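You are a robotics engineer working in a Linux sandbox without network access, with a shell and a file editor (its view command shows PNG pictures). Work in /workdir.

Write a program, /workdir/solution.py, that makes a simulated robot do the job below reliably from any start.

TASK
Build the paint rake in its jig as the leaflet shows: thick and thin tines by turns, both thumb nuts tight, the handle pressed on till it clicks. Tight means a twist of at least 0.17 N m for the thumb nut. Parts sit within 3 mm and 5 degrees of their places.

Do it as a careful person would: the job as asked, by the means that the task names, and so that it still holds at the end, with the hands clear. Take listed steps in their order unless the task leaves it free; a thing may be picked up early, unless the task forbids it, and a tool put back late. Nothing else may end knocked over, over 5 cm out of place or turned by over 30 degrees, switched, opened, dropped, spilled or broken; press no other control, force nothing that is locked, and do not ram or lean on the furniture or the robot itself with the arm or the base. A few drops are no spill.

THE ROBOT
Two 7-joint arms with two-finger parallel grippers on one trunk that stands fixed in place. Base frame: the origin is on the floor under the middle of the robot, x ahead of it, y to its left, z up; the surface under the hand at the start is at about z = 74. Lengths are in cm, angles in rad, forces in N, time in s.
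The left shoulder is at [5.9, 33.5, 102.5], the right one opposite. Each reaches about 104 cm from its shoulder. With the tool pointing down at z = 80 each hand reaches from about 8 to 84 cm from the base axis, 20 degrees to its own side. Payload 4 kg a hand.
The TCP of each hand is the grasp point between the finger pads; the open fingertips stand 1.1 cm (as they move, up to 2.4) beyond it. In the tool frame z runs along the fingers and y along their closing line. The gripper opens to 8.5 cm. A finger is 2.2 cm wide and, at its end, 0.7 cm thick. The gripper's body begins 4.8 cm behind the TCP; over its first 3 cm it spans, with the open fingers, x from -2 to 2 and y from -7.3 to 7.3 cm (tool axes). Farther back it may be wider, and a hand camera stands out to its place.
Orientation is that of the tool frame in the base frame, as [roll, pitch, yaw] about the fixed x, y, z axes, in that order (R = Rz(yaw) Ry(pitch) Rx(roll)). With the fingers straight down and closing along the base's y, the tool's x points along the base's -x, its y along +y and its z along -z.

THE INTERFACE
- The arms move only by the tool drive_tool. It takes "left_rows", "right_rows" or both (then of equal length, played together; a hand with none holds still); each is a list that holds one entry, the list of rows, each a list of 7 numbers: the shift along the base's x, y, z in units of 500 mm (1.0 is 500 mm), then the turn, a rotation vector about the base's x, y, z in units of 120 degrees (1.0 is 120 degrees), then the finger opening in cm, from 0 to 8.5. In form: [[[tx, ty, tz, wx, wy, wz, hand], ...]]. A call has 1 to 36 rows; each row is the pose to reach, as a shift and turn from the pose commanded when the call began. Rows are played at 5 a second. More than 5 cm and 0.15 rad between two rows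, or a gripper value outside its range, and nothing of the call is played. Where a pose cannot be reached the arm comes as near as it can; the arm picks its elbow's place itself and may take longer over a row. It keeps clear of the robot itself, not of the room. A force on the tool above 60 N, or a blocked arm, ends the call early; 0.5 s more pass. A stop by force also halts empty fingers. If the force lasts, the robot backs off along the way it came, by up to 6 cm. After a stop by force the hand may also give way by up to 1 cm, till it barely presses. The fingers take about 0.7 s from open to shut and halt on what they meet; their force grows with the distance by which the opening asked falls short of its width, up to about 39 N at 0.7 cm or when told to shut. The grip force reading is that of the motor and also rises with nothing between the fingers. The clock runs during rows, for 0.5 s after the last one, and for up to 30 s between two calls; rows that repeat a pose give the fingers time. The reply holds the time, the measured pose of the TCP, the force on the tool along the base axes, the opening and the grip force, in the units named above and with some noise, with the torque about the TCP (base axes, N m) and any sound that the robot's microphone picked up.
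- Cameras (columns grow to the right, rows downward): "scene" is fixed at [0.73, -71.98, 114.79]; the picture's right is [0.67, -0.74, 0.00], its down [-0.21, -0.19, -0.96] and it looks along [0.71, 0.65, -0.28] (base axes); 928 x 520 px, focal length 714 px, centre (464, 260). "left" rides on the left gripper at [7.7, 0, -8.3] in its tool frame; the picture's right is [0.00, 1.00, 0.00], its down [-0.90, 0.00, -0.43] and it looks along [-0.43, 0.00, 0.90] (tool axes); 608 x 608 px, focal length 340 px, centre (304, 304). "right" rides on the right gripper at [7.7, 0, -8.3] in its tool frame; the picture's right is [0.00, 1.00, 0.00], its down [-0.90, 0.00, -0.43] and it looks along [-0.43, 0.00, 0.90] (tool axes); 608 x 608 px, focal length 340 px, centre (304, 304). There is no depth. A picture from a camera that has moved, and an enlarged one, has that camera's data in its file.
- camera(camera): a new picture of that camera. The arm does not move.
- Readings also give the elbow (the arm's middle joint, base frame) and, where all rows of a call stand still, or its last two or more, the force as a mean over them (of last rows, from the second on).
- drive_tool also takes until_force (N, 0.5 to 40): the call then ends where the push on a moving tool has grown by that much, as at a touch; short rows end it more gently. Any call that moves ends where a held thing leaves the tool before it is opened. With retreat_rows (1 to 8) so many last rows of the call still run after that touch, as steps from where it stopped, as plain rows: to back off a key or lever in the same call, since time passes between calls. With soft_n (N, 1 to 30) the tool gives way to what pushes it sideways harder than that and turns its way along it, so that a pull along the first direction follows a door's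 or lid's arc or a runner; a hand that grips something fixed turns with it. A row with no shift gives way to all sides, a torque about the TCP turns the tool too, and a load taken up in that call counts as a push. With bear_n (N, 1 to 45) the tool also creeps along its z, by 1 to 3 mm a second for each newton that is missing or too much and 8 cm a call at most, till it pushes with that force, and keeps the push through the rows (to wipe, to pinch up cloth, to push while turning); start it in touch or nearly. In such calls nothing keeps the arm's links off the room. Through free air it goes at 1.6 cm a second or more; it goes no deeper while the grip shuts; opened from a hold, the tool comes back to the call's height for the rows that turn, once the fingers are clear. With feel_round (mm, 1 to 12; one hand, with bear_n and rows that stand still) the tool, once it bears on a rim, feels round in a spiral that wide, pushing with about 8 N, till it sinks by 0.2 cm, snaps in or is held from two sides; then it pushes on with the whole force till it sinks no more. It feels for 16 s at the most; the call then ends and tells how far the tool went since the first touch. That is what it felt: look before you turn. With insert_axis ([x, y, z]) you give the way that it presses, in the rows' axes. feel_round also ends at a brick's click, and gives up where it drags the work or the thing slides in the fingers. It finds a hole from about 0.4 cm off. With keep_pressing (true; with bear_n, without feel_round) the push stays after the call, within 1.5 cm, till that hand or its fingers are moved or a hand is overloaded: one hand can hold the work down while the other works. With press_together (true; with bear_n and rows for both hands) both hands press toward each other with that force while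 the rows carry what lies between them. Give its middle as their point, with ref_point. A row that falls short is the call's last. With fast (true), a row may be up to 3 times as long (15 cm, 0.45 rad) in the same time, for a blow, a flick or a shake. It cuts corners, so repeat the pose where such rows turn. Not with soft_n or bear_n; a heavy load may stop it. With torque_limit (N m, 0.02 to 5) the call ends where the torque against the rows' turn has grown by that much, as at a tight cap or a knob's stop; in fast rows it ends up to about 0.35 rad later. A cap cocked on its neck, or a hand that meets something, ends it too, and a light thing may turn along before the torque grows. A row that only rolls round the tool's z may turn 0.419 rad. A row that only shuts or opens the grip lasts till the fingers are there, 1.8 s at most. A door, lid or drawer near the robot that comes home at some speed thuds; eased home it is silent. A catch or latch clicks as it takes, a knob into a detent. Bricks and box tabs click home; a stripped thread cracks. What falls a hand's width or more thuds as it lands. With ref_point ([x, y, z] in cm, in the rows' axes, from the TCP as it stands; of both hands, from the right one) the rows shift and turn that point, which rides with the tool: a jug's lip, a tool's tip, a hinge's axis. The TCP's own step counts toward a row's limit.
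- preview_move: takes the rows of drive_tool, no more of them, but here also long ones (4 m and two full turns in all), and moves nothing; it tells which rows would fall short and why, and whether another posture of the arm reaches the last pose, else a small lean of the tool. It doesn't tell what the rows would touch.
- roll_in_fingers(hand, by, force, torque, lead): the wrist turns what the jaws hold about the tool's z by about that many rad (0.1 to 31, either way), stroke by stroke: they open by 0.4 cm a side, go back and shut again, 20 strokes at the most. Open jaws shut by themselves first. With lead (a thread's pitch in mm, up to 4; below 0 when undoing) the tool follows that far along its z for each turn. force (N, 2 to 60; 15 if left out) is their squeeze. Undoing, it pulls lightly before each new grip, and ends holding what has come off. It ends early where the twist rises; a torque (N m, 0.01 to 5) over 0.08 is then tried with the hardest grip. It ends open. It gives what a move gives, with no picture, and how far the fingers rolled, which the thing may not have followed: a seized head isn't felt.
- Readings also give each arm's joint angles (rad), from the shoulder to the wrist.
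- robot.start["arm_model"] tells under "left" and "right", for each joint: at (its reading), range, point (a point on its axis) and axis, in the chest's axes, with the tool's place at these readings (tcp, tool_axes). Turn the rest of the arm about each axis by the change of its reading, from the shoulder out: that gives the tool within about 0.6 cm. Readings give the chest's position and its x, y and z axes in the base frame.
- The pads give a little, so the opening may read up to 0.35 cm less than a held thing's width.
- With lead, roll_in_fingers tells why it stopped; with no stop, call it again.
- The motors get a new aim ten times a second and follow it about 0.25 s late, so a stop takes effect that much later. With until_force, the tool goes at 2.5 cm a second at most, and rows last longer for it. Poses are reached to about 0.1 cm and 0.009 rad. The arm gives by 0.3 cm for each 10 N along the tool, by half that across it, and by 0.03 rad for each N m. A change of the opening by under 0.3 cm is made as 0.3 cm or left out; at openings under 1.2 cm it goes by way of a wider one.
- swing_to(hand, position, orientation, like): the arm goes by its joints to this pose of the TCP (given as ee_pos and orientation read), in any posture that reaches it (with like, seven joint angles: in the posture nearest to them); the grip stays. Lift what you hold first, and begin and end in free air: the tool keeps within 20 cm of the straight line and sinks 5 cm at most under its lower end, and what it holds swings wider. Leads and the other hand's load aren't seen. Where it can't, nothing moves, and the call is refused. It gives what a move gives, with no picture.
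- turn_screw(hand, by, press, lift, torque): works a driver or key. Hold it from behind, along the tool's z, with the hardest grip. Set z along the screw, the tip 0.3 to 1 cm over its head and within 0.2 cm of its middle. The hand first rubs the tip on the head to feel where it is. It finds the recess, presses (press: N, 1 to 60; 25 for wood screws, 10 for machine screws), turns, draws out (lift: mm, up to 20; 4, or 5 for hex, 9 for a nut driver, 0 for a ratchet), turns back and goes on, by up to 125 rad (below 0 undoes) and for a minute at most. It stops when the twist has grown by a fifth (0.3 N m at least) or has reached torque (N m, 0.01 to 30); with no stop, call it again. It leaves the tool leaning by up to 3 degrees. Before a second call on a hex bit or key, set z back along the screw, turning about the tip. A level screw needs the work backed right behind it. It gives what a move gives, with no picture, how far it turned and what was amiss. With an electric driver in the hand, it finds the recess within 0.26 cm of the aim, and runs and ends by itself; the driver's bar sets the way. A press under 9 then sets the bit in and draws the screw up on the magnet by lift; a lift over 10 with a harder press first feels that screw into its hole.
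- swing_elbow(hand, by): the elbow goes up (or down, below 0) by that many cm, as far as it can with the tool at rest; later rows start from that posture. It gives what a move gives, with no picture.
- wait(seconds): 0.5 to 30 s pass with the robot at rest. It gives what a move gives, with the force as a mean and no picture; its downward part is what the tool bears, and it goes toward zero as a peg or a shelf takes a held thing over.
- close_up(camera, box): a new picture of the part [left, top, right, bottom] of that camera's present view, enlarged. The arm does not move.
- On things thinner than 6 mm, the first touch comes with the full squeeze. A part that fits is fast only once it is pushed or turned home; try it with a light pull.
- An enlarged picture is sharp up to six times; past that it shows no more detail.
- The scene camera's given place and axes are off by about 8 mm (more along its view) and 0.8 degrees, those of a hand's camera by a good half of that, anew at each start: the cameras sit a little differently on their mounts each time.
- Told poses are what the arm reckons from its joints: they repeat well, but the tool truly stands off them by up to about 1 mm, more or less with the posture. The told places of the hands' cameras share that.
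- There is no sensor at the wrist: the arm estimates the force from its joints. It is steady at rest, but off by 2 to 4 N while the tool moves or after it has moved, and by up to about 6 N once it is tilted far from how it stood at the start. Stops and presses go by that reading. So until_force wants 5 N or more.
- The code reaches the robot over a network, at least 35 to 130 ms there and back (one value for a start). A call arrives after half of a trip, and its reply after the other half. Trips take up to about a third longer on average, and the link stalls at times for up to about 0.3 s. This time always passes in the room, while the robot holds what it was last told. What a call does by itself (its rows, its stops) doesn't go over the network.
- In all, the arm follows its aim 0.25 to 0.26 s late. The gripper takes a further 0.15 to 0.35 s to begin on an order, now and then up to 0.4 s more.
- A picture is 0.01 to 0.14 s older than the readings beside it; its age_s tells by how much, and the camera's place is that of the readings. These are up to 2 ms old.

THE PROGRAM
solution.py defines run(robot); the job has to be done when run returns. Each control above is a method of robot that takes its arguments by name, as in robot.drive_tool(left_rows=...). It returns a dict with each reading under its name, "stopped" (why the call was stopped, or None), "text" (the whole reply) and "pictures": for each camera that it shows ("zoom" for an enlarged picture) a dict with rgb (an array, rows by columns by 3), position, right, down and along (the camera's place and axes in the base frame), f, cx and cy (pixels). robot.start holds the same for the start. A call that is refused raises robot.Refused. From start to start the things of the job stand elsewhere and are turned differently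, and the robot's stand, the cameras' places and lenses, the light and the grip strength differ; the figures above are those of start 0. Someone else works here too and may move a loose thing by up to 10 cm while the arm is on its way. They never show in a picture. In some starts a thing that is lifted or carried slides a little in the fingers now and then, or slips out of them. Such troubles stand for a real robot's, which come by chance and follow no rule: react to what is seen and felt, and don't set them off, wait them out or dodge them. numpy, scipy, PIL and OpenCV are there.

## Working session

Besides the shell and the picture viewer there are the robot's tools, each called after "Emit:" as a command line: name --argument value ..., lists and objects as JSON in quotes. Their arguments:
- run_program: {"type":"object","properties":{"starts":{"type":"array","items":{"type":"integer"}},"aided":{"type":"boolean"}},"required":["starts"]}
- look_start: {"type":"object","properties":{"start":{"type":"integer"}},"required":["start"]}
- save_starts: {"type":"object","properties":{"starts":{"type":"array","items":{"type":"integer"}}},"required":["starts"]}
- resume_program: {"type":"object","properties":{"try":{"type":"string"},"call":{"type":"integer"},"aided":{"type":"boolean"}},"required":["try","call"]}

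Start 0 reads:
t: 0.0
left_ee_pos: [50.6, 19.8, 102.49]
left_orientation: [-3.142, 0.0, -3.141]
left_ft_force: [0.0, 0.0, 0.0]
left_moment: [0.0, 0.0, 0.0]
left_opening: 8.53
left_finger_force: 0.0
left_joint angles: [-0.124, 0.469, -0.648, 1.417, 0.284, 1.349, 2.609]
left_elbow: [24.52, 36.01, 140.2]
right_ee_pos: [48.12, -25.29, 103.43]
right_orientation: [3.142, 0.0, 3.14]
right_ft_force: [0.0, 0.0, 0.0]
right_moment: [0.0, 0.0, 0.0]
right_opening: 8.53
right_finger_force: 0.0
right_joint angles: [-0.559, 0.574, -1.232, 1.51, 0.545, 1.44, 2.447]
right_elbow: [24.51, -45.7, 138.09]
chest position: [-0.0, 0.01, 102.49]
chest axes: [[1.0, -0.0002, 0.0], [0.0002, 1.0, 0.0], [0.0, 0.0, 1.0]]
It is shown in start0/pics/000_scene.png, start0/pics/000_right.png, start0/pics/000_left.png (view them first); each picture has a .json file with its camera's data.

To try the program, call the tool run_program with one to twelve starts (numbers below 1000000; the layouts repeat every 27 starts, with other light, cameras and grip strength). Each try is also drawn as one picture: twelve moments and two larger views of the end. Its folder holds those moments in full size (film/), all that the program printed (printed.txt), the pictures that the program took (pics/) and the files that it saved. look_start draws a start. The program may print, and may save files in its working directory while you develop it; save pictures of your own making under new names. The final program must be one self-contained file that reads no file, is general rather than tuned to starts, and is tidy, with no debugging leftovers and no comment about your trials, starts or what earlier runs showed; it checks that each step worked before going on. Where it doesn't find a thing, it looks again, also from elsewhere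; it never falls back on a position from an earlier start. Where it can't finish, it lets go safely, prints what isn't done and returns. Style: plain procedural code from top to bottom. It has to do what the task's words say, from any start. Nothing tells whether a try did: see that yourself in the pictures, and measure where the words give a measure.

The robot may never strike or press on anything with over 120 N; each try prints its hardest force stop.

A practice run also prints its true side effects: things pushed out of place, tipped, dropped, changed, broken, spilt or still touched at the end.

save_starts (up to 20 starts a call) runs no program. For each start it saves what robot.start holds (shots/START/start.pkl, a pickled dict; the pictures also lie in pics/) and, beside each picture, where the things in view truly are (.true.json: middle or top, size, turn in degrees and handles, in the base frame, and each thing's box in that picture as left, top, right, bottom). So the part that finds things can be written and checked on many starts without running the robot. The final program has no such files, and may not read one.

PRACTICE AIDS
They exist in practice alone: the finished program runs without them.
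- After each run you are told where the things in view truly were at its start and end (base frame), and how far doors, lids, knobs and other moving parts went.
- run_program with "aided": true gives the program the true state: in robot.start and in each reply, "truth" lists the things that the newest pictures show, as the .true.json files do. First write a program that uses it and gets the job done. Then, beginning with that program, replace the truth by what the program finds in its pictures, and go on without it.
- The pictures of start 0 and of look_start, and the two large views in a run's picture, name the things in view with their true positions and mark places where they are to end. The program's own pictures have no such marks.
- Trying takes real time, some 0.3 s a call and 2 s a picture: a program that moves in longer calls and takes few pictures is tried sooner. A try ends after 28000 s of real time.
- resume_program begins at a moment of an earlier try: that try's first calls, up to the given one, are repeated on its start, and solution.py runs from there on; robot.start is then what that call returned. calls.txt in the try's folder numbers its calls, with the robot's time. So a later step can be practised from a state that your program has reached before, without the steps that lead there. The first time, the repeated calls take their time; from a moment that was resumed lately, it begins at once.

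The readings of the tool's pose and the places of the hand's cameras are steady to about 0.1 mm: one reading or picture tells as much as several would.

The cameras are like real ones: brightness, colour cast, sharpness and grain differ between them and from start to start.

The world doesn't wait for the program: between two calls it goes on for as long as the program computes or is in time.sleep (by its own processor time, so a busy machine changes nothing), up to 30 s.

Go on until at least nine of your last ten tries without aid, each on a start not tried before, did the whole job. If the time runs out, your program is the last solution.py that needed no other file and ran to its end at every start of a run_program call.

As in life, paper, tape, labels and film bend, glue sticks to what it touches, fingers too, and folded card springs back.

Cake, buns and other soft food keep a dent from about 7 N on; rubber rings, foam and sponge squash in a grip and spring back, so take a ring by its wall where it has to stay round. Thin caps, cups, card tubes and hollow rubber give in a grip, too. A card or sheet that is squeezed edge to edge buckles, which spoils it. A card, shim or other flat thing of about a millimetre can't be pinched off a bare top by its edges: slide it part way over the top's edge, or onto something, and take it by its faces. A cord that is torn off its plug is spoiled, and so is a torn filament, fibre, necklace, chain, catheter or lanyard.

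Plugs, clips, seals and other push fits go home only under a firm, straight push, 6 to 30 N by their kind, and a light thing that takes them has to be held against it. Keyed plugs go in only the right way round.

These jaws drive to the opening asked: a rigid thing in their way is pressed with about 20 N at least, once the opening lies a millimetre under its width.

```bash
cd /workdir; ls -laR . | head -50; cat start0/pics/*.json; nproc; free -g; python3 -V
```

```text
.:
total 16
drwxr-xr-x  4 agent agent 4096 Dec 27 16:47 .
drwxr-xr-x 22 root  root  4096 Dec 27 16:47 ..
drwxr-xr-x  2 agent agent 4096 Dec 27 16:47 pics
drwxr-xr-x  3 agent agent 4096 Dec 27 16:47 start0

./pics:
total 8
drwxr-xr-x 2 agent agent 4096 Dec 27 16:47 .
drwxr-xr-x 4 agent agent 4096 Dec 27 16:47 ..

./start0:
total 12
drwxr-xr-x 3 agent agent 4096 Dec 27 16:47 .
drwxr-xr-x 4 agent agent 4096 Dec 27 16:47 ..
drwxr-xr-x 2 agent agent 4096 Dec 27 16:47 pics

./start0/pics:
total 1692
drwxr-xr-x 2 agent agent   4096 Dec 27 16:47 .
drwxr-xr-x 3 agent agent   4096 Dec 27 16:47 ..
-rw-r--r-- 1 agent agent    190 Jan  1  1970 000_left.json
-rw-r--r-- 1 agent agent 536389 Jan  1  1970 000_left.png
-rw-r--r-- 1 agent agent    195 Jan  1  1970 000_right.json
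-rw-r--r-- 1 agent agent 517265 Jan  1  1970 000_right.png
-rw-r--r-- 1 agent agent    195 Jan  1  1970 000_scene.json
-rw-r--r-- 1 agent agent 655137 Jan  1  1970 000_scene.png
{"position": [42.83, 19.76, 110.81], "right": [0.0023, 1.0, -0.0], "down": [0.9029, -0.0021, 0.4298], "along": [0.4298, -0.001, -0.9029], "f": 339.8, "cx": 304.0, "cy": 304.0, "age_s": 0.05}{"position": [40.57, -25.17, 111.68], "right": [0.0036, 1.0, 0.0005], "down": [0.9028, -0.0035, 0.4301], "along": [0.4301, -0.0012, -0.9028], "f": 339.8, "cx": 304.0, "cy": 304.0, "age_s": 0.027}{"position": [0.73, -71.98, 114.79], "right": [0.6744, -0.7383, 0.0], "down": [-0.2092, -0.1911, -0.959], "along": [0.7081, 0.6468, -0.2834], "f": 714.3, "cx": 464.0, "cy": 260.0, "age_s": 0.045}2
               total        used        free      shared  buff/cache   available
Mem:               3           0           3           0           0           3
Swap:              0           0           0
Python 3.13.15
```

View /workdir/start0/pics/000_scene.png

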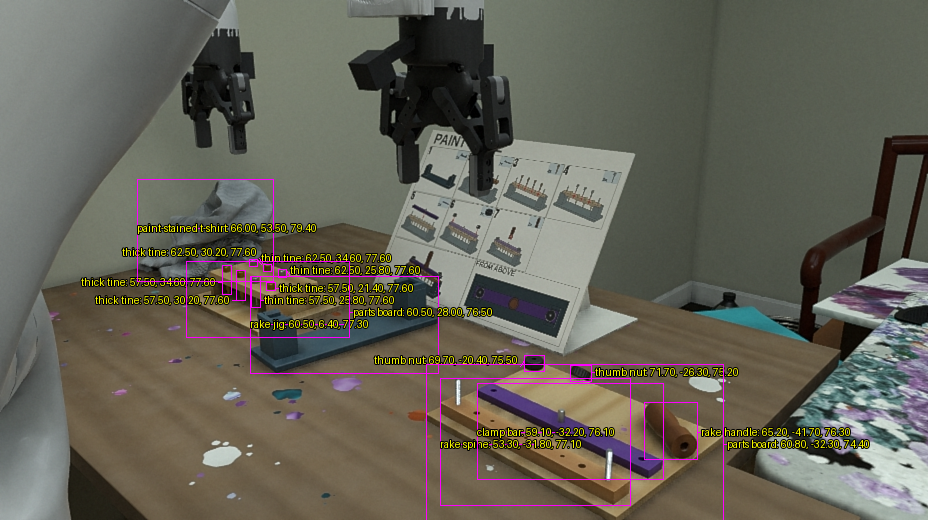

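View /workdir/start0/pics/000_right.png

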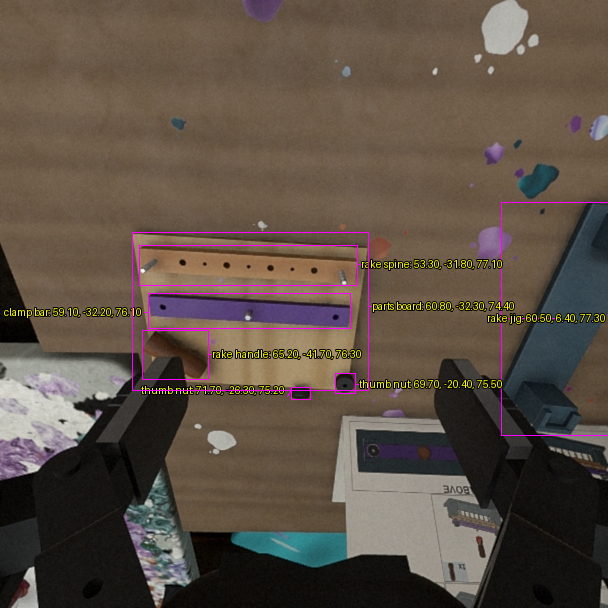

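View /workdir/start0/pics/000_left.png

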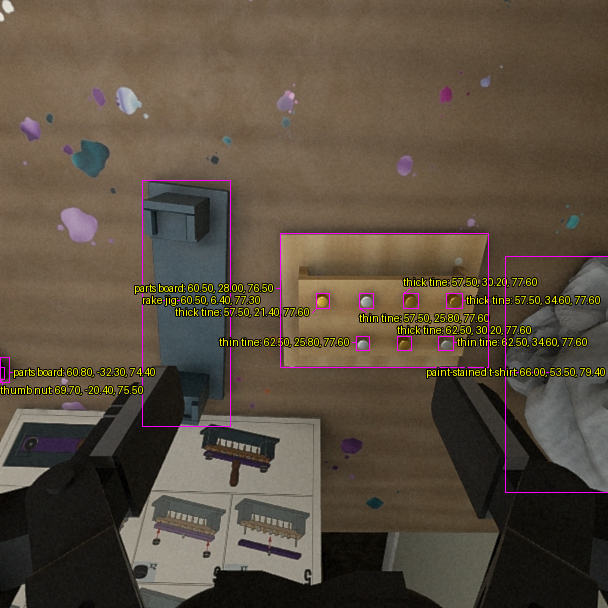

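Emit:
save_starts --starts '[0,1,2,3,4,5,6,7,8,9,10,11,12,13,14,15,16,17,18,19]'

```text
shots/0: start.pkl, pics/000_scene.true.json, pics/000_right.true.json, pics/000_left.true.json
shots/1: start.pkl, pics/000_scene.true.json, pics/000_right.true.json, pics/000_left.true.json
shots/2: start.pkl, pics/000_scene.true.json, pics/000_right.true.json, pics/000_left.true.json
shots/3: start.pkl, pics/000_scene.true.json, pics/000_right.true.json, pics/000_left.true.json
shots/4: start.pkl, pics/000_scene.true.json, pics/000_right.true.json, pics/000_left.true.json
shots/5: start.pkl, pics/000_scene.true.json, pics/000_right.true.json, pics/000_left.true.json
shots/6: start.pkl, pics/000_scene.true.json, pics/000_right.true.json, pics/000_left.true.json
shots/7: start.pkl, pics/000_scene.true.json, pics/000_right.true.json, pics/000_left.true.json
shots/8: start.pkl, pics/000_scene.true.json, pics/000_right.true.json, pics/000_left.true.json
shots/9: start.pkl, pics/000_scene.true.json, pics/000_right.true.json, pics/000_left.true.json
shots/10: start.pkl, pics/000_scene.true.json, pics/000_right.true.json, pics/000_left.true.json
shots/11: start.pkl, pics/000_scene.true.json, pics/000_right.true.json, pics/000_left.true.json
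shots/12: start.pkl, pics/000_scene.true.json, pics/000_right.true.json, pics/000_left.true.json
shots/13: start.pkl, pics/000_scene.true.json, pics/000_right.true.json, pics/000_left.true.json
shots/14: start.pkl, pics/000_scene.true.json, pics/000_right.true.json, pics/000_left.true.json
shots/15: start.pkl, pics/000_scene.true.json, pics/000_right.true.json, pics/000_left.true.json
shots/16: start.pkl, pics/000_scene.true.json, pics/000_right.true.json, pics/000_left.true.json
shots/17: start.pkl, pics/000_scene.true.json, pics/000_right.true.json, pics/000_left.true.json
shots/18: start.pkl, pics/000_scene.true.json, pics/000_right.true.json, pics/000_left.true.json
shots/19: start.pkl, pics/000_scene.true.json, pics/000_right.true.json, pics/000_left.true.json
```

Emit:
save_starts --starts '[20,21,22,23,24,25,26]'

```text
shots/20: start.pkl, pics/000_scene.true.json, pics/000_right.true.json, pics/000_left.true.json
shots/21: start.pkl, pics/000_scene.true.json, pics/000_right.true.json, pics/000_left.true.json
shots/22: start.pkl, pics/000_scene.true.json, pics/000_right.true.json, pics/000_left.true.json
shots/23: start.pkl, pics/000_scene.true.json, pics/000_right.true.json, pics/000_left.true.json
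shots/24: start.pkl, pics/000_scene.true.json, pics/000_right.true.json, pics/000_left.true.json
shots/25: start.pkl, pics/000_scene.true.json, pics/000_right.true.json, pics/000_left.true.json
shots/26: start.pkl, pics/000_scene.true.json, pics/000_right.true.json, pics/000_left.true.json
```

```bash
cd /workdir; ls shots/0 shots/0/pics; cat shots/0/pics/*.true.json; python3 -c "
import pickle
d=pickle.load(open('shots/0/start.pkl','rb'))
for k,v in d.items():
    if k=='pictures':
        for kk,vv in v.items(): print(kk,{a:(b if a!='rgb' else b.shape) for a,b in vv.items()})
    else: print(k,repr(v))
"; pip list 2>/dev/null
```

```text
shots/0:
pics
start.pkl

shots/0/pics:
000_left.json
000_left.png
000_left.true.json
000_right.json
000_right.png
000_right.true.json
000_scene.json
000_scene.png
000_scene.true.json
{"time_s": 0.0, "things": [{"name": "rake jig", "centre": [60.5, 6.4, 77.3], "size": [27.0, 8.0, 6.6], "yaw": 173.0, "tilt": 0, "foot_top_z": [74.0, 80.6], "box": [142, 180, 230, 426]}, {"name": "rake spine", "centre": [53.3, -31.8, 77.1], "size": [23.6, 2.6, 4.5], "yaw": -93.0, "tilt": 0, "foot_top_z": [74.9, 79.4]}, {"name": "thick tine", "centre": [57.5, 21.4, 77.6], "size": [1.2, 1.2, 5.0], "yaw": -90.0, "tilt": 0, "foot_top_z": [75.1, 80.1], "box": [316, 293, 329, 308]}, {"name": "thin tine", "centre": [62.5, 34.6, 77.6], "size": [1.2, 1.2, 5.0], "yaw": -90.0, "tilt": 0, "foot_top_z": [75.1, 80.1], "box": [438, 336, 453, 350]}, {"name": "thick tine", "centre": [57.5, 34.6, 77.6], "size": [1.2, 1.2, 5.0], "yaw": -90.0, "tilt": 0, "foot_top_z": [75.1, 80.1], "box": [446, 293, 462, 308]}, {"name": "thin tine", "centre": [62.5, 25.8, 77.6], "size": [1.2, 1.2, 5.0], "yaw": -90.0, "tilt": 0, "foot_top_z": [75.1, 80.1], "box": [356, 336, 369, 350]}, {"name":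 "thick tine", "centre": [62.5, 30.2, 77.6], "size": [1.2, 1.2, 5.0], "yaw": -90.0, "tilt": 0, "foot_top_z": [75.1, 80.1], "box": [397, 336, 411, 350]}, {"name": "thin tine", "centre": [57.5, 25.8, 77.6], "size": [1.2, 1.2, 5.0], "yaw": -90.0, "tilt": 0, "foot_top_z": [75.1, 80.1], "box": [359, 293, 373, 308]}, {"name": "thick tine", "centre": [57.5, 30.2, 77.6], "size": [1.2, 1.2, 5.0], "yaw": -90.0, "tilt": 0, "foot_top_z": [75.1, 80.1], "box": [403, 293, 418, 308]}, {"name": "clamp bar", "centre": [59.1, -32.2, 76.1], "size": [23.6, 2.6, 2.4], "yaw": -93.0, "tilt": 0, "foot_top_z": [74.9, 77.3]}, {"name": "thumb nut", "centre": [69.7, -20.4, 75.5], "size": [2.5, 2.4, 1.2], "yaw": -20.0, "tilt": 0, "foot_top_z": [74.9, 76.1], "box": [0, 367, 4, 379]}, {"name": "thumb nut", "centre": [71.7, -26.3, 75.2], "size": [2.5, 2.4, 1.2], "yaw": -156.0, "tilt": 37, "foot_top_z": [73.8, 76.7]}, {"name": "rake handle", "centre": [65.2, -41.7, 76.3], "size": [2.8, 2.8, 7.8], "yaw": 52.0, "tilt": 91, "foot_top_z": [74.8, 77.7]}, {"name": "parts board", "centre": [60.5, 28.0, 76.5], "size": [22.0, 17.0, 5.1], "yaw": -90.0, "tilt": 0, "foot_top_z": [74.0, 79.1], "box": [280, 233, 488, 367]}, {"name": "parts board", "centre": [60.8, -32.3, 74.4], "size": [26.0, 20.0, 0.9], "yaw": -93.0, "tilt": 0, "foot_top_z": [74.0, 74.9], "box": [0, 357, 9, 382]}, {"name": "paint-stained t-shirt", "centre": [66.0, 53.5, 79.4], "corners": [[76.4, 63.2, 75.1], [54.4, 62.9, 74.9], [54.4, 51.0, 74.9], [74.1, 46.2, 84.4]], "top_z": 91.0, "own_corners": [[68.1, 62.9, 74.2], [67.7, 59.2, 74.1], [58.2, 63.3, 76.1], [64.4, 63.0, 74.2]], "lies_open": 0.12, "neck": [66.2, 48.6, 83.9], "box": [505, 256, 608, 492]}]}{"time_s": 0.0, "things": [{"name": "rake jig", "centre": [60.5, 6.4, 77.3], "size": [27.0, 8.0, 6.6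], "yaw": 173.0, "tilt": 0, "foot_top_z": [74.0, 80.6], "box": [501, 202, 608, 435]}, {"name": "rake spine", "centre": [53.3, -31.8, 77.1], "size": [23.6, 2.6, 4.5], "yaw": -93.0, "tilt": 0, "foot_top_z": [74.9, 79.4], "box": [139, 245, 357, 285]}, {"name": "thick tine", "centre": [57.5, 21.4, 77.6], "size": [1.2, 1.2, 5.0], "yaw": -90.0, "tilt": 0, "foot_top_z": [75.1, 80.1]}, {"name": "thin tine", "centre": [62.5, 34.6, 77.6], "size": [1.2, 1.2, 5.0], "yaw": -90.0, "tilt": 0, "foot_top_z": [75.1, 80.1]}, {"name": "thick tine", "centre": [57.5, 34.6, 77.6], "size": [1.2, 1.2, 5.0], "yaw": -90.0, "tilt": 0, "foot_top_z": [75.1, 80.1]}, {"name": "thin tine", "centre": [62.5, 25.8, 77.6], "size": [1.2, 1.2, 5.0], "yaw": -90.0, "tilt": 0, "foot_top_z": [75.1, 80.1]}, {"name": "thick tine", "centre": [62.5, 30.2, 77.6], "size": [1.2, 1.2, 5.0], "yaw": -90.0, "tilt": 0, "foot_top_z": [75.1, 80.1]}, {"name": "thin tine", "centre": [57.5, 25.8, 77.6], "size": [1.2, 1.2, 5.0], "yaw": -90.0, "tilt": 0, "foot_top_z": [75.1, 80.1]}, {"name": "thick tine", "centre": [57.5, 30.2, 77.6], "size": [1.2, 1.2, 5.0], "yaw": -90.0, "tilt": 0, "foot_top_z": [75.1, 80.1]}, {"name": "clamp bar", "centre": [59.1, -32.2, 76.1], "size": [23.6, 2.6, 2.4], "yaw": -93.0, "tilt": 0, "foot_top_z": [74.9, 77.3], "box": [148, 293, 350, 328]}, {"name": "thumb nut", "centre": [69.7, -20.4, 75.5], "size": [2.5, 2.4, 1.2], "yaw": -20.0, "tilt": 0, "foot_top_z": [74.9, 76.1], "box": [335, 373, 355, 393]}, {"name": "thumb nut", "centre": [71.7, -26.3, 75.2], "size": [2.5, 2.4, 1.2], "yaw": -156.0, "tilt": 37, "foot_top_z": [73.8, 76.7], "box": [291, 387, 310, 399]}, {"name": "rake handle", "centre": [65.2, -41.7, 76.3], "size": [2.8, 2.8, 7.8], "yaw": 52.0, "tilt": 91, "foot_top_z": [74.8, 77.7], "box": [142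, 330, 208, 379]}, {"name": "parts board", "centre": [60.5, 28.0, 76.5], "size": [22.0, 17.0, 5.1], "yaw": -90.0, "tilt": 0, "foot_top_z": [74.0, 79.1]}, {"name": "parts board", "centre": [60.8, -32.3, 74.4], "size": [26.0, 20.0, 0.9], "yaw": -93.0, "tilt": 0, "foot_top_z": [74.0, 74.9], "box": [132, 232, 368, 390]}, {"name": "paint-stained t-shirt", "centre": [66.0, 53.5, 79.4], "corners": [[76.4, 63.2, 75.1], [54.4, 62.9, 74.9], [54.4, 51.0, 74.9], [74.1, 46.2, 84.4]], "top_z": 91.0, "own_corners": [[68.1, 62.9, 74.2], [67.7, 59.2, 74.1], [58.2, 63.3, 76.1], [64.4, 63.0, 74.2]], "lies_open": 0.12, "neck": [66.2, 48.6, 83.9]}]}{"time_s": 0.0, "things": [{"name": "rake jig", "centre": [60.5, 6.4, 77.3], "size": [27.0, 8.0, 6.6], "yaw": 173.0, "tilt": 0, "foot_top_z": [74.0, 80.6], "box": [250, 276, 438, 373]}, {"name": "rake spine", "centre": [53.3, -31.8, 77.1], "size": [23.6, 2.6, 4.5], "yaw": -93.0, "tilt": 0, "foot_top_z": [74.9, 79.4], "box": [440, 378, 630, 505]}, {"name": "thick tine", "centre": [57.5, 21.4, 77.6], "size": [1.2, 1.2, 5.0], "yaw": -90.0, "tilt": 0, "foot_top_z": [75.1, 80.1], "box": [266, 282, 275, 290]}, {"name": "thin tine", "centre": [62.5, 34.6, 77.6], "size": [1.2, 1.2, 5.0], "yaw": -90.0, "tilt": 0, "foot_top_z": [75.1, 80.1], "box": [249, 259, 257, 266]}, {"name": "thick tine", "centre": [57.5, 34.6, 77.6], "size": [1.2, 1.2, 5.0], "yaw": -90.0, "tilt": 0, "foot_top_z": [75.1, 80.1], "box": [222, 265, 231, 294]}, {"name": "thin tine", "centre": [62.5, 25.8, 77.6], "size": [1.2, 1.2, 5.0], "yaw": -90.0, "tilt": 0, "foot_top_z": [75.1, 80.1], "box": [278, 269, 286, 277]}, {"name": "thick tine", "centre": [62.5, 30.2, 77.6], "size": [1.2, 1.2, 5.0], "yaw": -90.0, "tilt": 0, "foot_top_z": [75.1, 80.1], "box": [263, 264, 271, 271]}, {"name": "thin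 tine", "centre": [57.5, 25.8, 77.6], "size": [1.2, 1.2, 5.0], "yaw": -90.0, "tilt": 0, "foot_top_z": [75.1, 80.1], "box": [251, 276, 260, 307]}, {"name": "thick tine", "centre": [57.5, 30.2, 77.6], "size": [1.2, 1.2, 5.0], "yaw": -90.0, "tilt": 0, "foot_top_z": [75.1, 80.1], "box": [236, 270, 245, 300]}, {"name": "clamp bar", "centre": [59.1, -32.2, 76.1], "size": [23.6, 2.6, 2.4], "yaw": -93.0, "tilt": 0, "foot_top_z": [74.9, 77.3], "box": [477, 383, 663, 479]}, {"name": "thumb nut", "centre": [69.7, -20.4, 75.5], "size": [2.5, 2.4, 1.2], "yaw": -20.0, "tilt": 0, "foot_top_z": [74.9, 76.1], "box": [524, 355, 544, 371]}, {"name": "thumb nut", "centre": [71.7, -26.3, 75.2], "size": [2.5, 2.4, 1.2], "yaw": -156.0, "tilt": 37, "foot_top_z": [73.8, 76.7], "box": [570, 365, 591, 381]}, {"name": "rake handle", "centre": [65.2, -41.7, 76.3], "size": [2.8, 2.8, 7.8], "yaw": 52.0, "tilt": 91, "foot_top_z": [74.8, 77.7], "box": [644, 402, 697, 459]}, {"name": "parts board", "centre": [60.5, 28.0, 76.5], "size": [22.0, 17.0, 5.1], "yaw": -90.0, "tilt": 0, "foot_top_z": [74.0, 79.1], "box": [186, 261, 349, 337]}, {"name": "parts board", "centre": [60.8, -32.3, 74.4], "size": [26.0, 20.0, 0.9], "yaw": -93.0, "tilt": 0, "foot_top_z": [74.0, 74.9], "box": [426, 364, 723, 520]}, {"name": "paint-stained t-shirt", "centre": [66.0, 53.5, 79.4], "corners": [[76.4, 63.2, 75.1], [54.4, 62.9, 74.9], [54.4, 51.0, 74.9], [74.1, 46.2, 84.4]], "top_z": 91.0, "own_corners": [[68.1, 62.9, 74.2], [67.7, 59.2, 74.1], [58.2, 63.3, 76.1], [64.4, 63.0, 74.2]], "lies_open": 0.12, "neck": [66.2, 48.6, 83.9], "box": [137, 179, 273, 281]}]}stopped None
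text 't: 0.0\nleft_ee_pos: [50.6, 19.8, 102.49]\nleft_orientation: [-3.142, 0.0, -3.141]\nleft_ft_force: [0.0, 0.0, 0.0]\nleft_moment: [0.0, 0.0, 0.0]\nleft_opening: 8.53\nleft_finger_force: 0.0\nleft_joint angles: [-0.124, 0.469, -0.648, 1.417, 0.284, 1.349, 2.609]\nleft_elbow: [24.52, 36.01, 140.2]\nright_ee_pos: [48.12, -25.29, 103.43]\nright_orientation: [3.142, 0.0, 3.14]\nright_ft_force: [0.0, 0.0, 0.0]\nright_moment: [0.0, 0.0, 0.0]\nright_opening: 8.53\nright_finger_force: 0.0\nright_joint angles: [-0.559, 0.574, -1.232, 1.51, 0.545, 1.44, 2.447]\nright_elbow: [24.51, -45.7, 138.09]\nchest position: [-0.0, 0.01, 102.49]\nchest axes: [[1.0, -0.0002, 0.0], [0.0002, 1.0, 0.0], [0.0, 0.0, 1.0]]'
t 0.0
left_ee_pos [50.6, 19.8, 102.49]
left_orientation [-3.142, 0.0, -3.141]
left_ft_force [0.0, 0.0, 0.0]
left_moment [0.0, 0.0, 0.0]
left_opening 8.53
left_finger_force 0.0
left_joint angles [-0.124, 0.469, -0.648, 1.417, 0.284, 1.349, 2.609]
left_elbow [24.52, 36.01, 140.2]
right_ee_pos [48.12, -25.29, 103.43]
right_orientation [3.142, 0.0, 3.14]
right_ft_force [0.0, 0.0, 0.0]
right_moment [0.0, 0.0, 0.0]
right_opening 8.53
right_finger_force 0.0
right_joint angles [-0.559, 0.574, -1.232, 1.51, 0.545, 1.44, 2.447]
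right_elbow [24.51, -45.7, 138.09]
chest position [-0.0, 0.01, 102.49]
chest axes [[1.0, -0.0002, 0.0], [0.0002, 1.0, 0.0], [0.0, 0.0, 1.0]]
scene {'position': array([  0.73, -71.98, 114.79]), 'right': array([ 0.6744, -0.7383,  0.    ]), 'down': array([-0.2092, -0.1911, -0.959 ]), 'along': array([ 0.7081,  0.6468, -0.2834]), 'f': 714.3, 'cx': 464.0, 'cy': 260.0, 'age_s': 0.045, 'rgb': (520, 928, 3)}
right {'position': array([ 40.57, -25.17, 111.68]), 'right': array([3.6e-03, 1.0e+00, 5.0e-04]), 'down': array([ 0.9028, -0.0035,  0.4301]), 'along': array([ 0.4301, -0.0012, -0.9028]), 'f': 339.8, 'cx': 304.0, 'cy': 304.0, 'age_s': 0.027, 'rgb': (608, 608, 3)}
left {'position': array([ 42.83,  19.76, 110.81]), 'right': array([ 0.0023,  1.    , -0.    ]), 'down': array([ 0.9029, -0.0021,  0.4298]), 'along': array([ 0.4298, -0.001 , -0.9029]), 'f': 339.8, 'cx': 304.0, 'cy': 304.0, 'age_s': 0.05, 'rgb': (608, 608, 3)}
arm_model {'left': {'at': [-0.12479, 0.46984, -0.64822, 1.41651, 0.28397, 1.34914, 2.60839], 'range': [[-3.05433, 3.05433], [-2.19911, 2.19911], [-3.05433, 3.05433], [0.03491, 2.53073], [-3.05433, 3.05433], [-2.04204, 2.04204], [-3.05433, 3.05433]], 'point': [[6.0, 33.0, -12.84], [5.93, 33.53, 0.0], [15.3, 35.35, 18.76], [24.48, 35.99, 37.69], [41.71, 25.11, 33.29], [50.6, 19.84, 30.97], [50.6, 19.82, 14.22]], 'axis': [[0.0, 0.0, -1.0], [-0.1245, 0.9922, 0.0], [0.4492, 0.0563, 0.8917], [0.435, 0.8579, -0.2734], [0.8402, -0.4959, -0.2195], [0.5083, 0.8612, 0.0001], [0.0003, -0.0001, -1.0]], 'slides': [False, False, False, False, False, False, False], 'tcp': [50.6, 19.82, 0.02], 'tool_axes': [[-1.0, 0.0001, -0.0003], [0.0001, 1.0, -0.0001], [0.0003, -0.0001, -1.0]]}, 'right': {'at': [-0.55816, 0.57509, -1.23185, 1.50988, 0.54402, 1.44042, 2.44748], 'range': [[-3.05433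, 3.05433], [-2.19911, 2.19911], [-3.05433, 3.05433], [0.03491, 2.53073], [-3.05433, 3.05433], [-2.04204, 2.04204], [-3.05433, 3.05433]], 'point': [[6.0, -33.0, -12.84], [5.72, -33.46, 0.0], [15.08, -40.06, 17.65], [24.47, -45.67, 35.63], [40.06, -32.02, 33.26], [48.13, -25.3, 31.89], [48.13, -25.28, 15.15]], 'axis': [[0.0, 0.0, 1.0], [0.5296, 0.8482, 0.0], [-0.4614, 0.2881, -0.8391], [-0.4952, 0.7012, 0.513], [-0.7628, -0.6335, 0.1294], [-0.6389, 0.7693, -0.0003], [-0.0007, -0.0002, 1.0]], 'slides': [False, False, False, False, False, False, False], 'tcp': [48.14, -25.28, 0.94], 'tool_axes': [[-1.0, 0.001, -0.0007], [0.001, 1.0, 0.0002], [0.0007, 0.0002, -1.0]]}}
```

```bash
cd /workdir; mkdir -p dev; cat > dev/list.py <<'E'
import json,pickle
for s in range(27):
    th={}
    T=json.load(open(f'shots/{s}/pics/000_scene.true.json'))['things']
    d=pickle.load(open(f'shots/{s}/start.pkl','rb'))
    print('==',s,d['left_ee_pos'],d['right_ee_pos'],d['chest position'],d['pictures']['left']['f'],d['pictures']['right']['f'],d['pictures']['scene']['position'])
    tines=[]
    for t in T:
        if 'tine' in t['name']: tines.append((t['name'][:5],t['centre'][:2],t.get('tilt')));continue
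        print('   ',t['name'],t['centre'],t.get('size'),t.get('yaw'),t.get('tilt'),t.get('foot_top_z'))
    print('   ',tines)
E
python3 dev/list.py > dev/list.txt; head -130 dev/list.txt
```

```text
== 0 [50.6, 19.8, 102.49] [48.12, -25.29, 103.43] [-0.0, 0.01, 102.49] 339.8 339.8 [  0.73 -71.98 114.79]
    rake jig [60.5, 6.4, 77.3] [27.0, 8.0, 6.6] 173.0 0 [74.0, 80.6]
    rake spine [53.3, -31.8, 77.1] [23.6, 2.6, 4.5] -93.0 0 [74.9, 79.4]
    clamp bar [59.1, -32.2, 76.1] [23.6, 2.6, 2.4] -93.0 0 [74.9, 77.3]
    thumb nut [69.7, -20.4, 75.5] [2.5, 2.4, 1.2] -20.0 0 [74.9, 76.1]
    thumb nut [71.7, -26.3, 75.2] [2.5, 2.4, 1.2] -156.0 37 [73.8, 76.7]
    rake handle [65.2, -41.7, 76.3] [2.8, 2.8, 7.8] 52.0 91 [74.8, 77.7]
    parts board [60.5, 28.0, 76.5] [22.0, 17.0, 5.1] -90.0 0 [74.0, 79.1]
    parts board [60.8, -32.3, 74.4] [26.0, 20.0, 0.9] -93.0 0 [74.0, 74.9]
    paint-stained t-shirt [66.0, 53.5, 79.4] None None None None
    [('thick', [57.5, 21.4], 0), ('thin ', [62.5, 34.6], 0), ('thick', [57.5, 34.6], 0), ('thin ', [62.5, 25.8], 0), ('thick', [62.5, 30.2], 0), ('thin ', [57.5, 25.8], 0), ('thick', [57.5, 30.2], 0)]
== 1 [40.57, 21.58, 109.92] [42.61, -17.17, 109.36] [-0.01, 0.0, 102.47] 339.8 339.8 [ 14.82 -76.08 123.78]
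    rake jig [55.8, -0.8, 77.3] [27.0, 8.0, 6.6] 17.0 0 [74.0, 80.6]
    rake spine [55.3, -23.1, 77.1] [23.6, 2.6, 4.5] 102.0 0 [74.9, 79.4]
    clamp bar [61.1, -26.8, 76.1] [23.6, 2.6, 2.4] -86.0 0 [74.9, 77.3]
    thumb nut [66.4, -14.0, 75.5] [2.5, 2.4, 1.2] 169.0 0 [74.9, 76.1]
    thumb nut [71.7, -24.6, 75.5] [2.5, 2.4, 1.2] 132.0 0 [74.9, 76.1]
    rake handle [72.0, -35.8, 76.3] [2.8, 2.8, 7.8] -33.0 91 [74.8, 77.7]
    parts board [60.5, 33.0, 76.5] [22.0, 17.0, 5.1] -90.0 0 [74.0, 79.1]
    parts board [62.8, -26.6, 74.4] [26.0, 20.0, 0.9] -86.0 0 [74.0, 74.9]
    [('thick', [57.5, 26.4], 0), ('thin ', [62.5, 39.6], 0), ('thick', [57.5, 39.6], 0), ('thin ', [62.5, 30.8], 0), ('thick', [62.5, 35.2], 0), ('thin ', [57.5, 30.8], 0), ('thick', [57.5, 35.2], 0)]
== 2 [50.36, 20.51, 99.36] [50.76, -19.55, 101.47] [0.0, -0.0, 102.48] 339.8 339.8 [ -10.82 -114.82  111.53]
    rake jig [59.5, 4.3, 77.3] [27.0, 8.0, 6.6] -56.0 0 [74.0, 80.6]
    rake spine [81.6, -36.7, 75.0] [23.6, 2.6, 4.5] -88.0 109 [73.0, 76.9]
    clamp bar [63.9, -36.8, 76.1] [23.6, 2.6, 2.4] 86.0 0 [74.9, 77.3]
    thumb nut [75.6, -13.2, 75.5] [2.5, 2.4, 1.2] 70.0 0 [74.9, 76.1]
    thumb nut [77.0, -19.5, 75.2] [2.5, 2.4, 1.2] -64.0 40 [73.7, 76.8]
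    rake handle [70.4, -37.3, 76.3] [2.8, 2.8, 7.8] -132.0 91 [74.4, 78.1]
    parts board [65.5, 33.0, 76.5] [22.0, 17.0, 5.1] -90.0 0 [74.0, 79.1]
    parts board [66.5, -26.0, 74.4] [26.0, 20.0, 0.9] -90.0 0 [74.0, 74.9]
    [('thick', [62.5, 26.4], 0), ('thick', [62.5, 39.6], 0), ('thin ', [67.5, 30.8], 0), ('thin ', [62.5, 30.8], 0), ('thick', [62.5, 35.2], 0)]
== 3 [43.22, 33.05, 109.63] [44.6, -11.4, 104.18] [0.01, 0.01, 102.5] 339.8 339.8 [   8.54 -101.62  136.94]
    rake jig [63.9, 13.5, 77.3] [27.0, 8.0, 6.6] 143.0 0 [74.0, 80.6]
    rake spine [58.7, -22.4, 77.1] [23.6, 2.6, 4.5] -89.0 0 [74.9, 79.4]
    clamp bar [65.6, -20.7, 76.1] [23.6, 2.6, 2.4] -95.0 0 [74.9, 77.3]
    thumb nut [71.9, -8.9, 75.5] [2.5, 2.4, 1.2] 9.0 0 [74.9, 76.1]
    thumb nut [71.1, -16.8, 75.5] [2.5, 2.4, 1.2] -99.0 0 [74.9, 76.1]
    rake handle [81.2, -29.9, 75.4] [2.8, 2.8, 7.8] 147.0 91 [73.9, 76.9]
    parts board [67.3, -20.8, 74.4] [26.0, 20.0, 0.9] -95.0 0 [74.0, 74.9]
    parts board [65.5, 38.0, 76.5] [22.0, 17.0, 5.1] -90.0 0 [74.0, 79.1]
    [('thick', [62.5, 31.4], 0), ('thin ', [67.5, 44.6], 0), ('thick', [62.5, 44.6], 0), ('thin ', [67.5, 35.8], 0), ('thick', [67.5, 40.2], 0), ('thin ', [62.5, 35.8], 0), ('thick', [62.5, 40.2], 0)]
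== 4 [43.66, 14.34, 106.28] [48.23, -25.06, 108.04] [-0.01, 0.0, 102.48] 339.8 339.8 [ 15.48 -80.6  125.56]
    rake jig [63.5, -5.6, 77.3] [27.0, 8.0, 6.6] 146.0 0 [74.0, 80.6]
    rake spine [57.5, -39.0, 77.1] [23.6, 2.6, 4.5] 80.0 0 [74.9, 79.4]
    clamp bar [64.8, -31.0, 76.1] [23.6, 2.6, 2.4] -90.0 0 [74.9, 77.3]
    thumb nut [72.5, -22.5, 75.5] [2.5, 2.4, 1.2] -90.0 0 [74.9, 76.1]
    thumb nut [75.7, -27.4, 75.5] [2.5, 2.4, 1.2] -174.0 0 [74.9, 76.1]
    rake handle [70.9, -38.5, 76.3] [2.8, 2.8, 7.8] 37.0 91 [74.8, 77.7]
    parts board [66.5, -31.0, 74.4] [26.0, 20.0, 0.9] -90.0 0 [74.0, 74.9]
    parts board [65.5, 28.0, 76.5] [22.0, 17.0, 5.1] -90.0 0 [74.0, 79.1]
    [('thick', [62.5, 21.4], 0), ('thin ', [67.5, 34.6], 0), ('thick', [62.5, 34.6], 0), ('thin ', [67.5, 25.8], 0), ('thick', [67.5, 30.2], 0), ('thin ', [62.5, 25.8], 0), ('thick', [62.5, 30.2], 0)]
== 5 [50.65, 19.7, 99.31] [43.4, -15.12, 105.76] [-0.02, 0.01, 102.47] 339.8 339.8 [ 31.72 -86.73 117.46]
    rake jig [58.1, 6.1, 77.3] [27.0, 8.0, 6.6] -3.0 0 [74.0, 80.6]
    rake spine [47.6, -33.9, 75.0] [23.6, 2.6, 4.5] 83.0 109 [73.0, 76.9]
    clamp bar [60.9, -29.9, 76.1] [23.6, 2.6, 2.4] -94.0 0 [74.9, 77.3]
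    thumb nut [70.4, -18.1, 75.5] [2.5, 2.4, 1.2] 15.0 0 [74.9, 76.1]
    thumb nut [67.7, -26.9, 75.5] [2.5, 2.4, 1.2] -58.0 0 [74.9, 76.1]
    rake handle [72.1, -37.6, 76.1] [2.8, 2.8, 7.8] -2.0 78 [73.6, 78.7]
    parts board [60.5, 28.0, 76.5] [22.0, 17.0, 5.1] -90.0 0 [74.0, 79.1]
    parts board [62.6, -30.1, 74.4] [26.0, 20.0, 0.9] -94.0 0 [74.0, 74.9]
    paint-stained t-shirt [66.0, 53.5, 79.4] None None None None
    [('thick', [57.5, 21.4], 0), ('thin ', [62.5, 34.6], 0), ('thick', [57.5, 34.6], 0), ('thin ', [62.5, 25.8], 0), ('thick', [62.5, 30.2], 0), ('thin ', [57.5, 25.8], 0), ('thick', [57.5, 30.2], 0)]
== 6 [52.74, 13.1, 101.44] [50.48, -20.1, 104.3] [-0.01, 0.0, 102.48] 339.8 339.8 [ 17.09 -88.07 105.81]
    rake jig [66.3, 1.9, 77.3] [27.0, 8.0, 6.6] -2.0 0 [74.0, 80.6]
    rake spine [60.1, -33.1, 76.9] [23.6, 2.6, 4.5] -79.0 13 [74.0, 79.9]
    clamp bar [71.7, -44.2, 76.1] [23.6, 2.6, 2.4] -87.0 0 [74.9, 77.3]
    thumb nut [74.9, -26.1, 75.5] [2.5, 2.4, 1.2] 156.0 0 [74.9, 76.1]
    thumb nut [81.8, -33.6, 75.3] [2.5, 2.4, 1.2] -38.0 41 [73.7, 76.8]
    rake handle [82.4, -42.4, 75.9] [2.8, 2.8, 7.8] 48.0 100 [73.8, 77.9]
    parts board [70.5, 23.0, 76.5] [22.0, 17.0, 5.1] -90.0 0 [74.0, 79.1]
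    parts board [71.4, -37.1, 74.4] [26.0, 20.0, 0.9] -88.0 0 [74.0, 74.9]
    [('thick', [67.5, 16.4], 0), ('thin ', [72.5, 29.6], 0), ('thick', [67.5, 29.6], 0), ('thin ', [72.5, 20.8], 0), ('thick', [72.5, 25.2], 0), ('thin ', [67.5, 20.8], 0), ('thick', [67.5, 25.2], 0)]
== 7 [47.5, 26.3, 102.12] [50.22, -20.8, 103.82] [-0.02, -0.02, 102.48] 339.8 339.8 [ 47.5  -82.59 114.87]
    rake jig [55.7, 2.9, 77.3] [27.0, 8.0, 6.6] 57.0 0 [74.0, 80.6]
    rake spine [50.1, -23.8, 76.9] [23.6, 2.6, 4.5] 105.0 10 [74.0, 79.9]
    clamp bar [59.8, -26.0, 76.1] [23.6, 2.6, 2.4] -90.0 0 [74.9, 77.3]
    thumb nut [69.4, -16.4, 75.5] [2.5, 2.4, 1.2] -27.0 0 [74.9, 76.1]
    thumb nut [66.7, -25.5, 75.5] [2.5, 2.4, 1.2] -80.0 0 [74.9, 76.1]
    rake handle [71.8, -30.9, 76.2] [2.8, 2.8, 7.8] 28.0 78 [74.0, 78.3]
    parts board [60.5, 33.0, 76.5] [22.0, 17.0, 5.1] -90.0 0 [74.0, 79.1]
    parts board [61.5, -26.0, 74.4] [26.0, 20.0, 0.9] -90.0 0 [74.0, 74.9]
    paint-stained t-shirt [66.0, 58.5, 79.4] None None None None
    [('thick', [57.5, 26.4], 0), ('thin ', [62.5, 39.6], 0), ('thick', [57.5, 39.6], 0), ('thin ', [62.5, 30.8], 0), ('thick', [62.5, 35.2], 0), ('thin ', [57.5, 30.8], 0), ('thick', [57.5, 35.2], 0)]
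== 8 [48.58, 24.21, 104.37] [51.27, -17.94, 99.25] [-0.01, -0.01, 102.47] 339.8 339.8 [ 18.6  -81.46 113.45]
    rake jig [59.3, 0.0, 77.3] [27.0, 8.0, 6.6] 59.0 0 [74.0, 80.6]
    rake spine [62.0, -33.5, 77.1] [23.6, 2.6, 4.5] -84.0 0 [74.9, 79.4]
    clamp bar [67.8, -32.9, 76.1] [23.6, 2.6, 2.4] -84.0 0 [74.9, 77.3]
    thumb nut [77.0, -25.4, 75.5] [2.5, 2.4, 1.2] 105.0 0 [74.9, 76.1]
    thumb nut [75.2, -30.0, 75.5] [2.5, 2.4, 1.2] -84.0 0 [74.9, 76.1]
    rake handle [74.8, -35.7, 76.3] [2.8, 2.8, 7.8] -98.0 91 [74.8, 77.7]
    parts board [65.5, 28.0, 76.5] [22.0, 17.0, 5.1] -90.0 0 [74.0, 79.1]
    parts board [69.4, -32.7, 74.4] [26.0, 20.0, 0.9] -84.0 0 [74.0, 74.9]
    paint-stained t-shirt [71.0, 53.5, 79.4] None None None None
    [('thick', [62.5, 21.4], 0), ('thin ', [67.5, 34.6], 0), ('thick', [62.5, 34.6], 0), ('thin ', [67.5, 25.8], 0), ('thick', [67.5, 30.2], 0), ('thin ', [62.5, 25.8], 0), ('thick', [62.5, 30.2], 0)]
== 9 [50.13, 20.93, 105.12] [49.21, -22.98, 104.27] [0.01, -0.01, 102.51] 339.8 339.8 [ 18.3  -84.04 126.43]
    rake jig [53.5, -0.7, 77.3] [27.0, 8.0, 6.6] 25.0 0 [74.0, 80.6]
    rake spine [50.8, -34.2, 77.1] [23.6, 2.6, 4.5] 104.0 0 [74.9, 79.4]
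    clamp bar [59.4, -26.4, 76.1] [23.6, 2.6, 2.4] -94.0 0 [74.9, 77.3]
    thumb nut [71.9, -21.0, 75.3] [2.5, 2.4, 1.2] 109.0 42 [73.7, 76.8]
    thumb nut [64.6, -23.6, 75.5] [2.5, 2.4, 1.2] -171.0 0 [74.9, 76.1]
    rake handle [64.0, -45.8, 75.4] [2.8, 2.8, 7.8] 87.0 91 [73.6, 77.2]
    parts board [61.0, -26.5, 74.4] [26.0, 20.0, 0.9] -94.0 0 [74.0, 74.9]
    parts board [60.5, 33.0, 76.5] [22.0, 17.0, 5.1] -90.0 0 [74.0, 79.1]
    [('thick', [57.5, 26.4], 0), ('thin ', [62.5, 39.6], 0), ('thick', [57.5, 39.6], 0), ('thin ', [62.5, 30.8], 0), ('thick', [62.5, 35.2], 0), ('thin ', [57.5, 30.8], 0), ('thick', [57.5, 35.2], 0)]
== 10 [50.54, 37.13, 106.96] [53.02, -11.73, 100.83] [0.01, 0.01, 102.48] 339.8 339.8 [ 22.44 -72.08 124.31]
    rake jig [62.6, 11.9, 77.3] [27.0, 8.0, 6.6] -141.0 0 [74.0, 80.6]
    rake spine [59.4, -20.1, 77.1] [23.6, 2.6, 4.5] 84.0 0 [74.9, 79.4]
    clamp bar [65.8, -21.8, 76.1] [23.6, 2.6, 2.4] -87.0 0 [74.9, 77.3]
    thumb nut [75.8, -13.0, 75.5] [2.5, 2.4, 1.2] 31.0 0 [74.9, 76.1]
    thumb nut [72.5, -20.3, 75.5] [2.5, 2.4, 1.2] -128.0 0 [74.9, 76.1]
    rake handle [72.7, -32.7, 76.2] [2.8, 2.8, 7.8] -52.0 89 [74.8, 77.7]
    parts board [67.5, -21.7, 74.4] [26.0, 20.0, 0.9] -87.0 0 [74.0, 74.9]
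    parts board [65.5, 38.0, 76.5] [22.0, 17.0, 5.1] -90.0 0 [74.0, 79.1]
    paint-stained t-shirt [71.0, 63.5, 79.4] None None None None
    [('thick', [62.5, 31.4], 0), ('thin ', [67.5, 44.6], 0), ('thick', [62.5, 44.6], 0), ('thin ', [67.5, 35.8], 0), ('thick', [67.5, 40.2], 0), ('thin ', [62.5, 35.8], 0), ('thick', [62.5, 40.2], 0)]
== 11 [53.05, 24.55, 100.5] [50.44, -20.29, 100.24] [0.01, 0.01, 102.47] 339.8 339.8 [ 11.56 -80.2  122.41]
    rake jig [54.4, 9.7, 77.3] [27.0, 8.0, 6.6] -9.0 0 [74.0, 80.6]
    rake spine [55.9, -36.3, 77.1] [23.6, 2.6, 4.5] 99.0 0 [74.9, 79.4]
    clamp bar [61.7, -25.1, 76.1] [23.6, 2.6, 2.4] -87.0 0 [74.9, 77.3]
    thumb nut [68.2, -12.5, 75.5] [2.5, 2.4, 1.2] 139.0 0 [74.9, 76.1]
    thumb nut [66.3, -18.4, 75.5] [2.5, 2.4, 1.2] 108.0 0 [74.9, 76.1]
    rake handle [67.8, -28.7, 76.3] [2.8, 2.8, 7.8] -81.0 91 [74.8, 77.7]
    parts board [60.5, 33.0, 76.5] [22.0, 17.0, 5.1] -90.0 0 [74.0, 79.1]
    parts board [63.4, -25.0, 74.4] [26.0, 20.0, 0.9] -87.0 0 [74.0, 74.9]
    paint-stained t-shirt [66.0, 58.5, 79.4] None None None None
    [('thick', [57.5, 26.4], 0), ('thin ', [62.5, 39.6], 0), ('thick', [57.5, 39.6], 0), ('thin ', [62.5, 30.8], 0), ('thick', [62.5, 35.2], 0), ('thin ', [57.5, 30.8], 0), ('thick', [57.5, 35.2], 0)]
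== 12 [49.68, 22.22, 106.33] [49.63, -22.32, 104.46] [0.02, 0.0, 102.47] 339.8 339.8 [ 30.93 -87.42 117.35]
    rake jig [61.4, 6.1, 77.3] [27.0, 8.0, 6.6] 176.0 0 [74.0, 80.6]
    rake spine [60.9, -33.8, 77.1] [23.6, 2.6, 4.5] -84.0 0 [74.9, 79.4]
    clamp bar [68.1, -30.0, 76.1] [23.6, 2.6, 2.4] -78.0 0 [74.9, 77.3]
```

```bash
cd /workdir; cat > dev/list2.py <<'E'
import json,pickle
for s in range(27):
    T=json.load(open(f'shots/{s}/pics/000_scene.true.json'))['things']
    o=f'{s:2d} '
    n=0
    for t in T:
        nm=t['name']
        if 'tine' in nm: n+=1;continue
        c=t['centre']
        sh={'rake jig':'J','rake spine':'S','clamp bar':'C','thumb nut':'N','rake handle':'H'}.get(nm)
        if nm=='parts board': sh='B' if t['size'][2]<2 else 'R'
        if sh is None: o+=' +'+nm[:12];continue
        o+=f" {sh}({c[0]:.0f},{c[1]:.0f} y{t['yaw']:.0f}"+(f" T{t['tilt']}" if t['tilt'] not in (0,91) else '')+(f" z{c[2]}" if sh=='H' and c[2]!=76.3 else '')+')'
    print(o,n)
E
python3 dev/list2.py
python3 - <<'E'
from PIL import Image
for k,(a,b) in enumerate([(0,9),(9,18),(18,27)]):
    im=Image.new('RGB',(3*608,3*400))
    for i,s in enumerate(range(a,b)):
        im.paste(Image.open(f'/workdir/shots/{s}/pics/000_right.png').crop((0,150,608,550)),((i%3)*608,(i//3)*400))
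    im.save(f'/workdir/dev/r{k}.png')
E
```

```text
 0  J(60,6 y173) S(53,-32 y-93) C(59,-32 y-93) N(70,-20 y-20) N(72,-26 y-156 T37) H(65,-42 y52) R(60,28 y-90) B(61,-32 y-93) +paint-staine 7
 1  J(56,-1 y17) S(55,-23 y102) C(61,-27 y-86) N(66,-14 y169) N(72,-25 y132) H(72,-36 y-33) R(60,33 y-90) B(63,-27 y-86) 7
 2  J(60,4 y-56) S(82,-37 y-88 T109) C(64,-37 y86) N(76,-13 y70) N(77,-20 y-64 T40) H(70,-37 y-132) R(66,33 y-90) B(66,-26 y-90) 5
 3  J(64,14 y143) S(59,-22 y-89) C(66,-21 y-95) N(72,-9 y9) N(71,-17 y-99) H(81,-30 y147 z75.4) B(67,-21 y-95) R(66,38 y-90) 7
 4  J(64,-6 y146) S(58,-39 y80) C(65,-31 y-90) N(72,-22 y-90) N(76,-27 y-174) H(71,-38 y37) B(66,-31 y-90) R(66,28 y-90) 7
 5  J(58,6 y-3) S(48,-34 y83 T109) C(61,-30 y-94) N(70,-18 y15) N(68,-27 y-58) H(72,-38 y-2 T78 z76.1) R(60,28 y-90) B(63,-30 y-94) +paint-staine 7
 6  J(66,2 y-2) S(60,-33 y-79 T13) C(72,-44 y-87) N(75,-26 y156) N(82,-34 y-38 T41) H(82,-42 y48 T100 z75.9) R(70,23 y-90) B(71,-37 y-88) 7
 7  J(56,3 y57) S(50,-24 y105 T10) C(60,-26 y-90) N(69,-16 y-27) N(67,-26 y-80) H(72,-31 y28 T78 z76.2) R(60,33 y-90) B(62,-26 y-90) +paint-staine 7
 8  J(59,0 y59) S(62,-34 y-84) C(68,-33 y-84) N(77,-25 y105) N(75,-30 y-84) H(75,-36 y-98) R(66,28 y-90) B(69,-33 y-84) +paint-staine 7
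 9  J(54,-1 y25) S(51,-34 y104) C(59,-26 y-94) N(72,-21 y109 T42) N(65,-24 y-171) H(64,-46 y87 z75.4) B(61,-26 y-94) R(60,33 y-90) 7
10  J(63,12 y-141) S(59,-20 y84) C(66,-22 y-87) N(76,-13 y31) N(72,-20 y-128) H(73,-33 y-52 T89 z76.2) B(68,-22 y-87) R(66,38 y-90) +paint-staine 7
11  J(54,10 y-9) S(56,-36 y99) C(62,-25 y-87) N(68,-12 y139) N(66,-18 y108) H(68,-29 y-81) R(60,33 y-90) B(63,-25 y-87) +paint-staine 7
12  J(61,6 y176) S(61,-34 y-84) C(68,-30 y-78) N(73,-19 y-64 T33) N(77,-26 y144) H(76,-41 y-93) R(66,28 y-90) B(68,-33 y-84) 7
13  J(60,10 y-95) S(60,-19 y-92) C(66,-19 y-92) N(77,-8 y-138) N(74,-18 y-92) H(78,-38 y93 z75.4) B(68,-19 y-92) R(66,38 y-90) 7
14  J(56,6 y-73) S(54,-26 y-90) C(60,-26 y-90) N(71,-18 y36) N(64,-23 y-46) H(65,-35 y176) B(62,-26 y-90) R(60,33 y-90) 7
15  J(65,5 y-147) S(59,-21 y-90) C(65,-21 y-90) N(77,-8 y132 T40) N(70,-14 y1) H(77,-31 y-29 T79 z76.1) R(66,38 y-90) B(66,-21 y-90) 7
16  J(63,-8 y159) S(64,-35 y-81) C(70,-34 y-81) N(82,-17 y-179) N(77,-28 y-66) H(77,-38 y-33) R(70,28 y-90) B(71,-33 y-81) 7
17  J(59,1 y-19) S(54,-26 y-89) C(60,-26 y-89) N(64,-18 y39) N(67,-24 y-89) H(72,-50 y-67 z75.4) B(61,-26 y-89) R(60,33 y-90) 7
18  J(60,0 y-57) S(54,-31 y-90) C(60,-31 y-90) N(66,-18 y-127) N(70,-28 y167) H(65,-35 y-46 z76.2) R(60,28 y-90) B(62,-31 y-90) 7
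19  J(66,13 y-3) S(61,-16 y-91) C(67,-16 y-91) N(76,-8 y-178) N(72,-17 y-129) H(72,-24 y85 z76.2) R(66,38 y-90) B(69,-16 y-91) +paint-staine 7
20  J(64,-8 y14) S(58,-42 y-61) C(65,-38 y-79) N(75,-30 y58) N(76,-35 y94) H(76,-42 y135) R(66,23 y-90) B(66,-38 y-79) +paint-staine 7
21  J(60,3 y-167) S(58,-18 y-80) C(65,-21 y-91) N(75,-11 y86) N(78,-21 y-60 T38) H(71,-27 y-144) B(67,-21 y-91) R(66,38 y-90) 7
22  J(62,7 y162) S(58,-33 y-90) C(64,-33 y-90) N(74,-19 y-70 T37) N(72,-31 y-90) H(77,-34 y52 T100 z75.9) R(66,28 y-90) 7
23  J(62,-4 y169) S(52,-38 y-87 T90) C(66,-27 y93) N(72,-18 y0 T41) N(74,-29 y33) H(72,-34 y33) R(66,28 y-90) B(66,-31 y-90) +leaflet 7
24  J(53,1 y28) S(54,-30 y-99) C(59,-31 y-99) N(71,-19 y96 T41) N(70,-29 y145) H(70,-37 y8 T78 z76.2) R(60,28 y-90) +paint-staine B(61,-31 y-99) 7
25  J(65,-3 y147) S(61,-33 y-84) C(67,-34 y87) N(75,-20 y-174) N(74,-30 y-84) H(74,-34 y144) B(68,-32 y-84) R(66,28 y-90) 7
26  J(60,9 y179) S(59,-29 y-90) C(65,-29 y-90) N(74,-17 y-45) N(77,-26 y114 T37) H(73,-36 y-173) B(66,-29 y-90) R(66,28 y-90) 7
```

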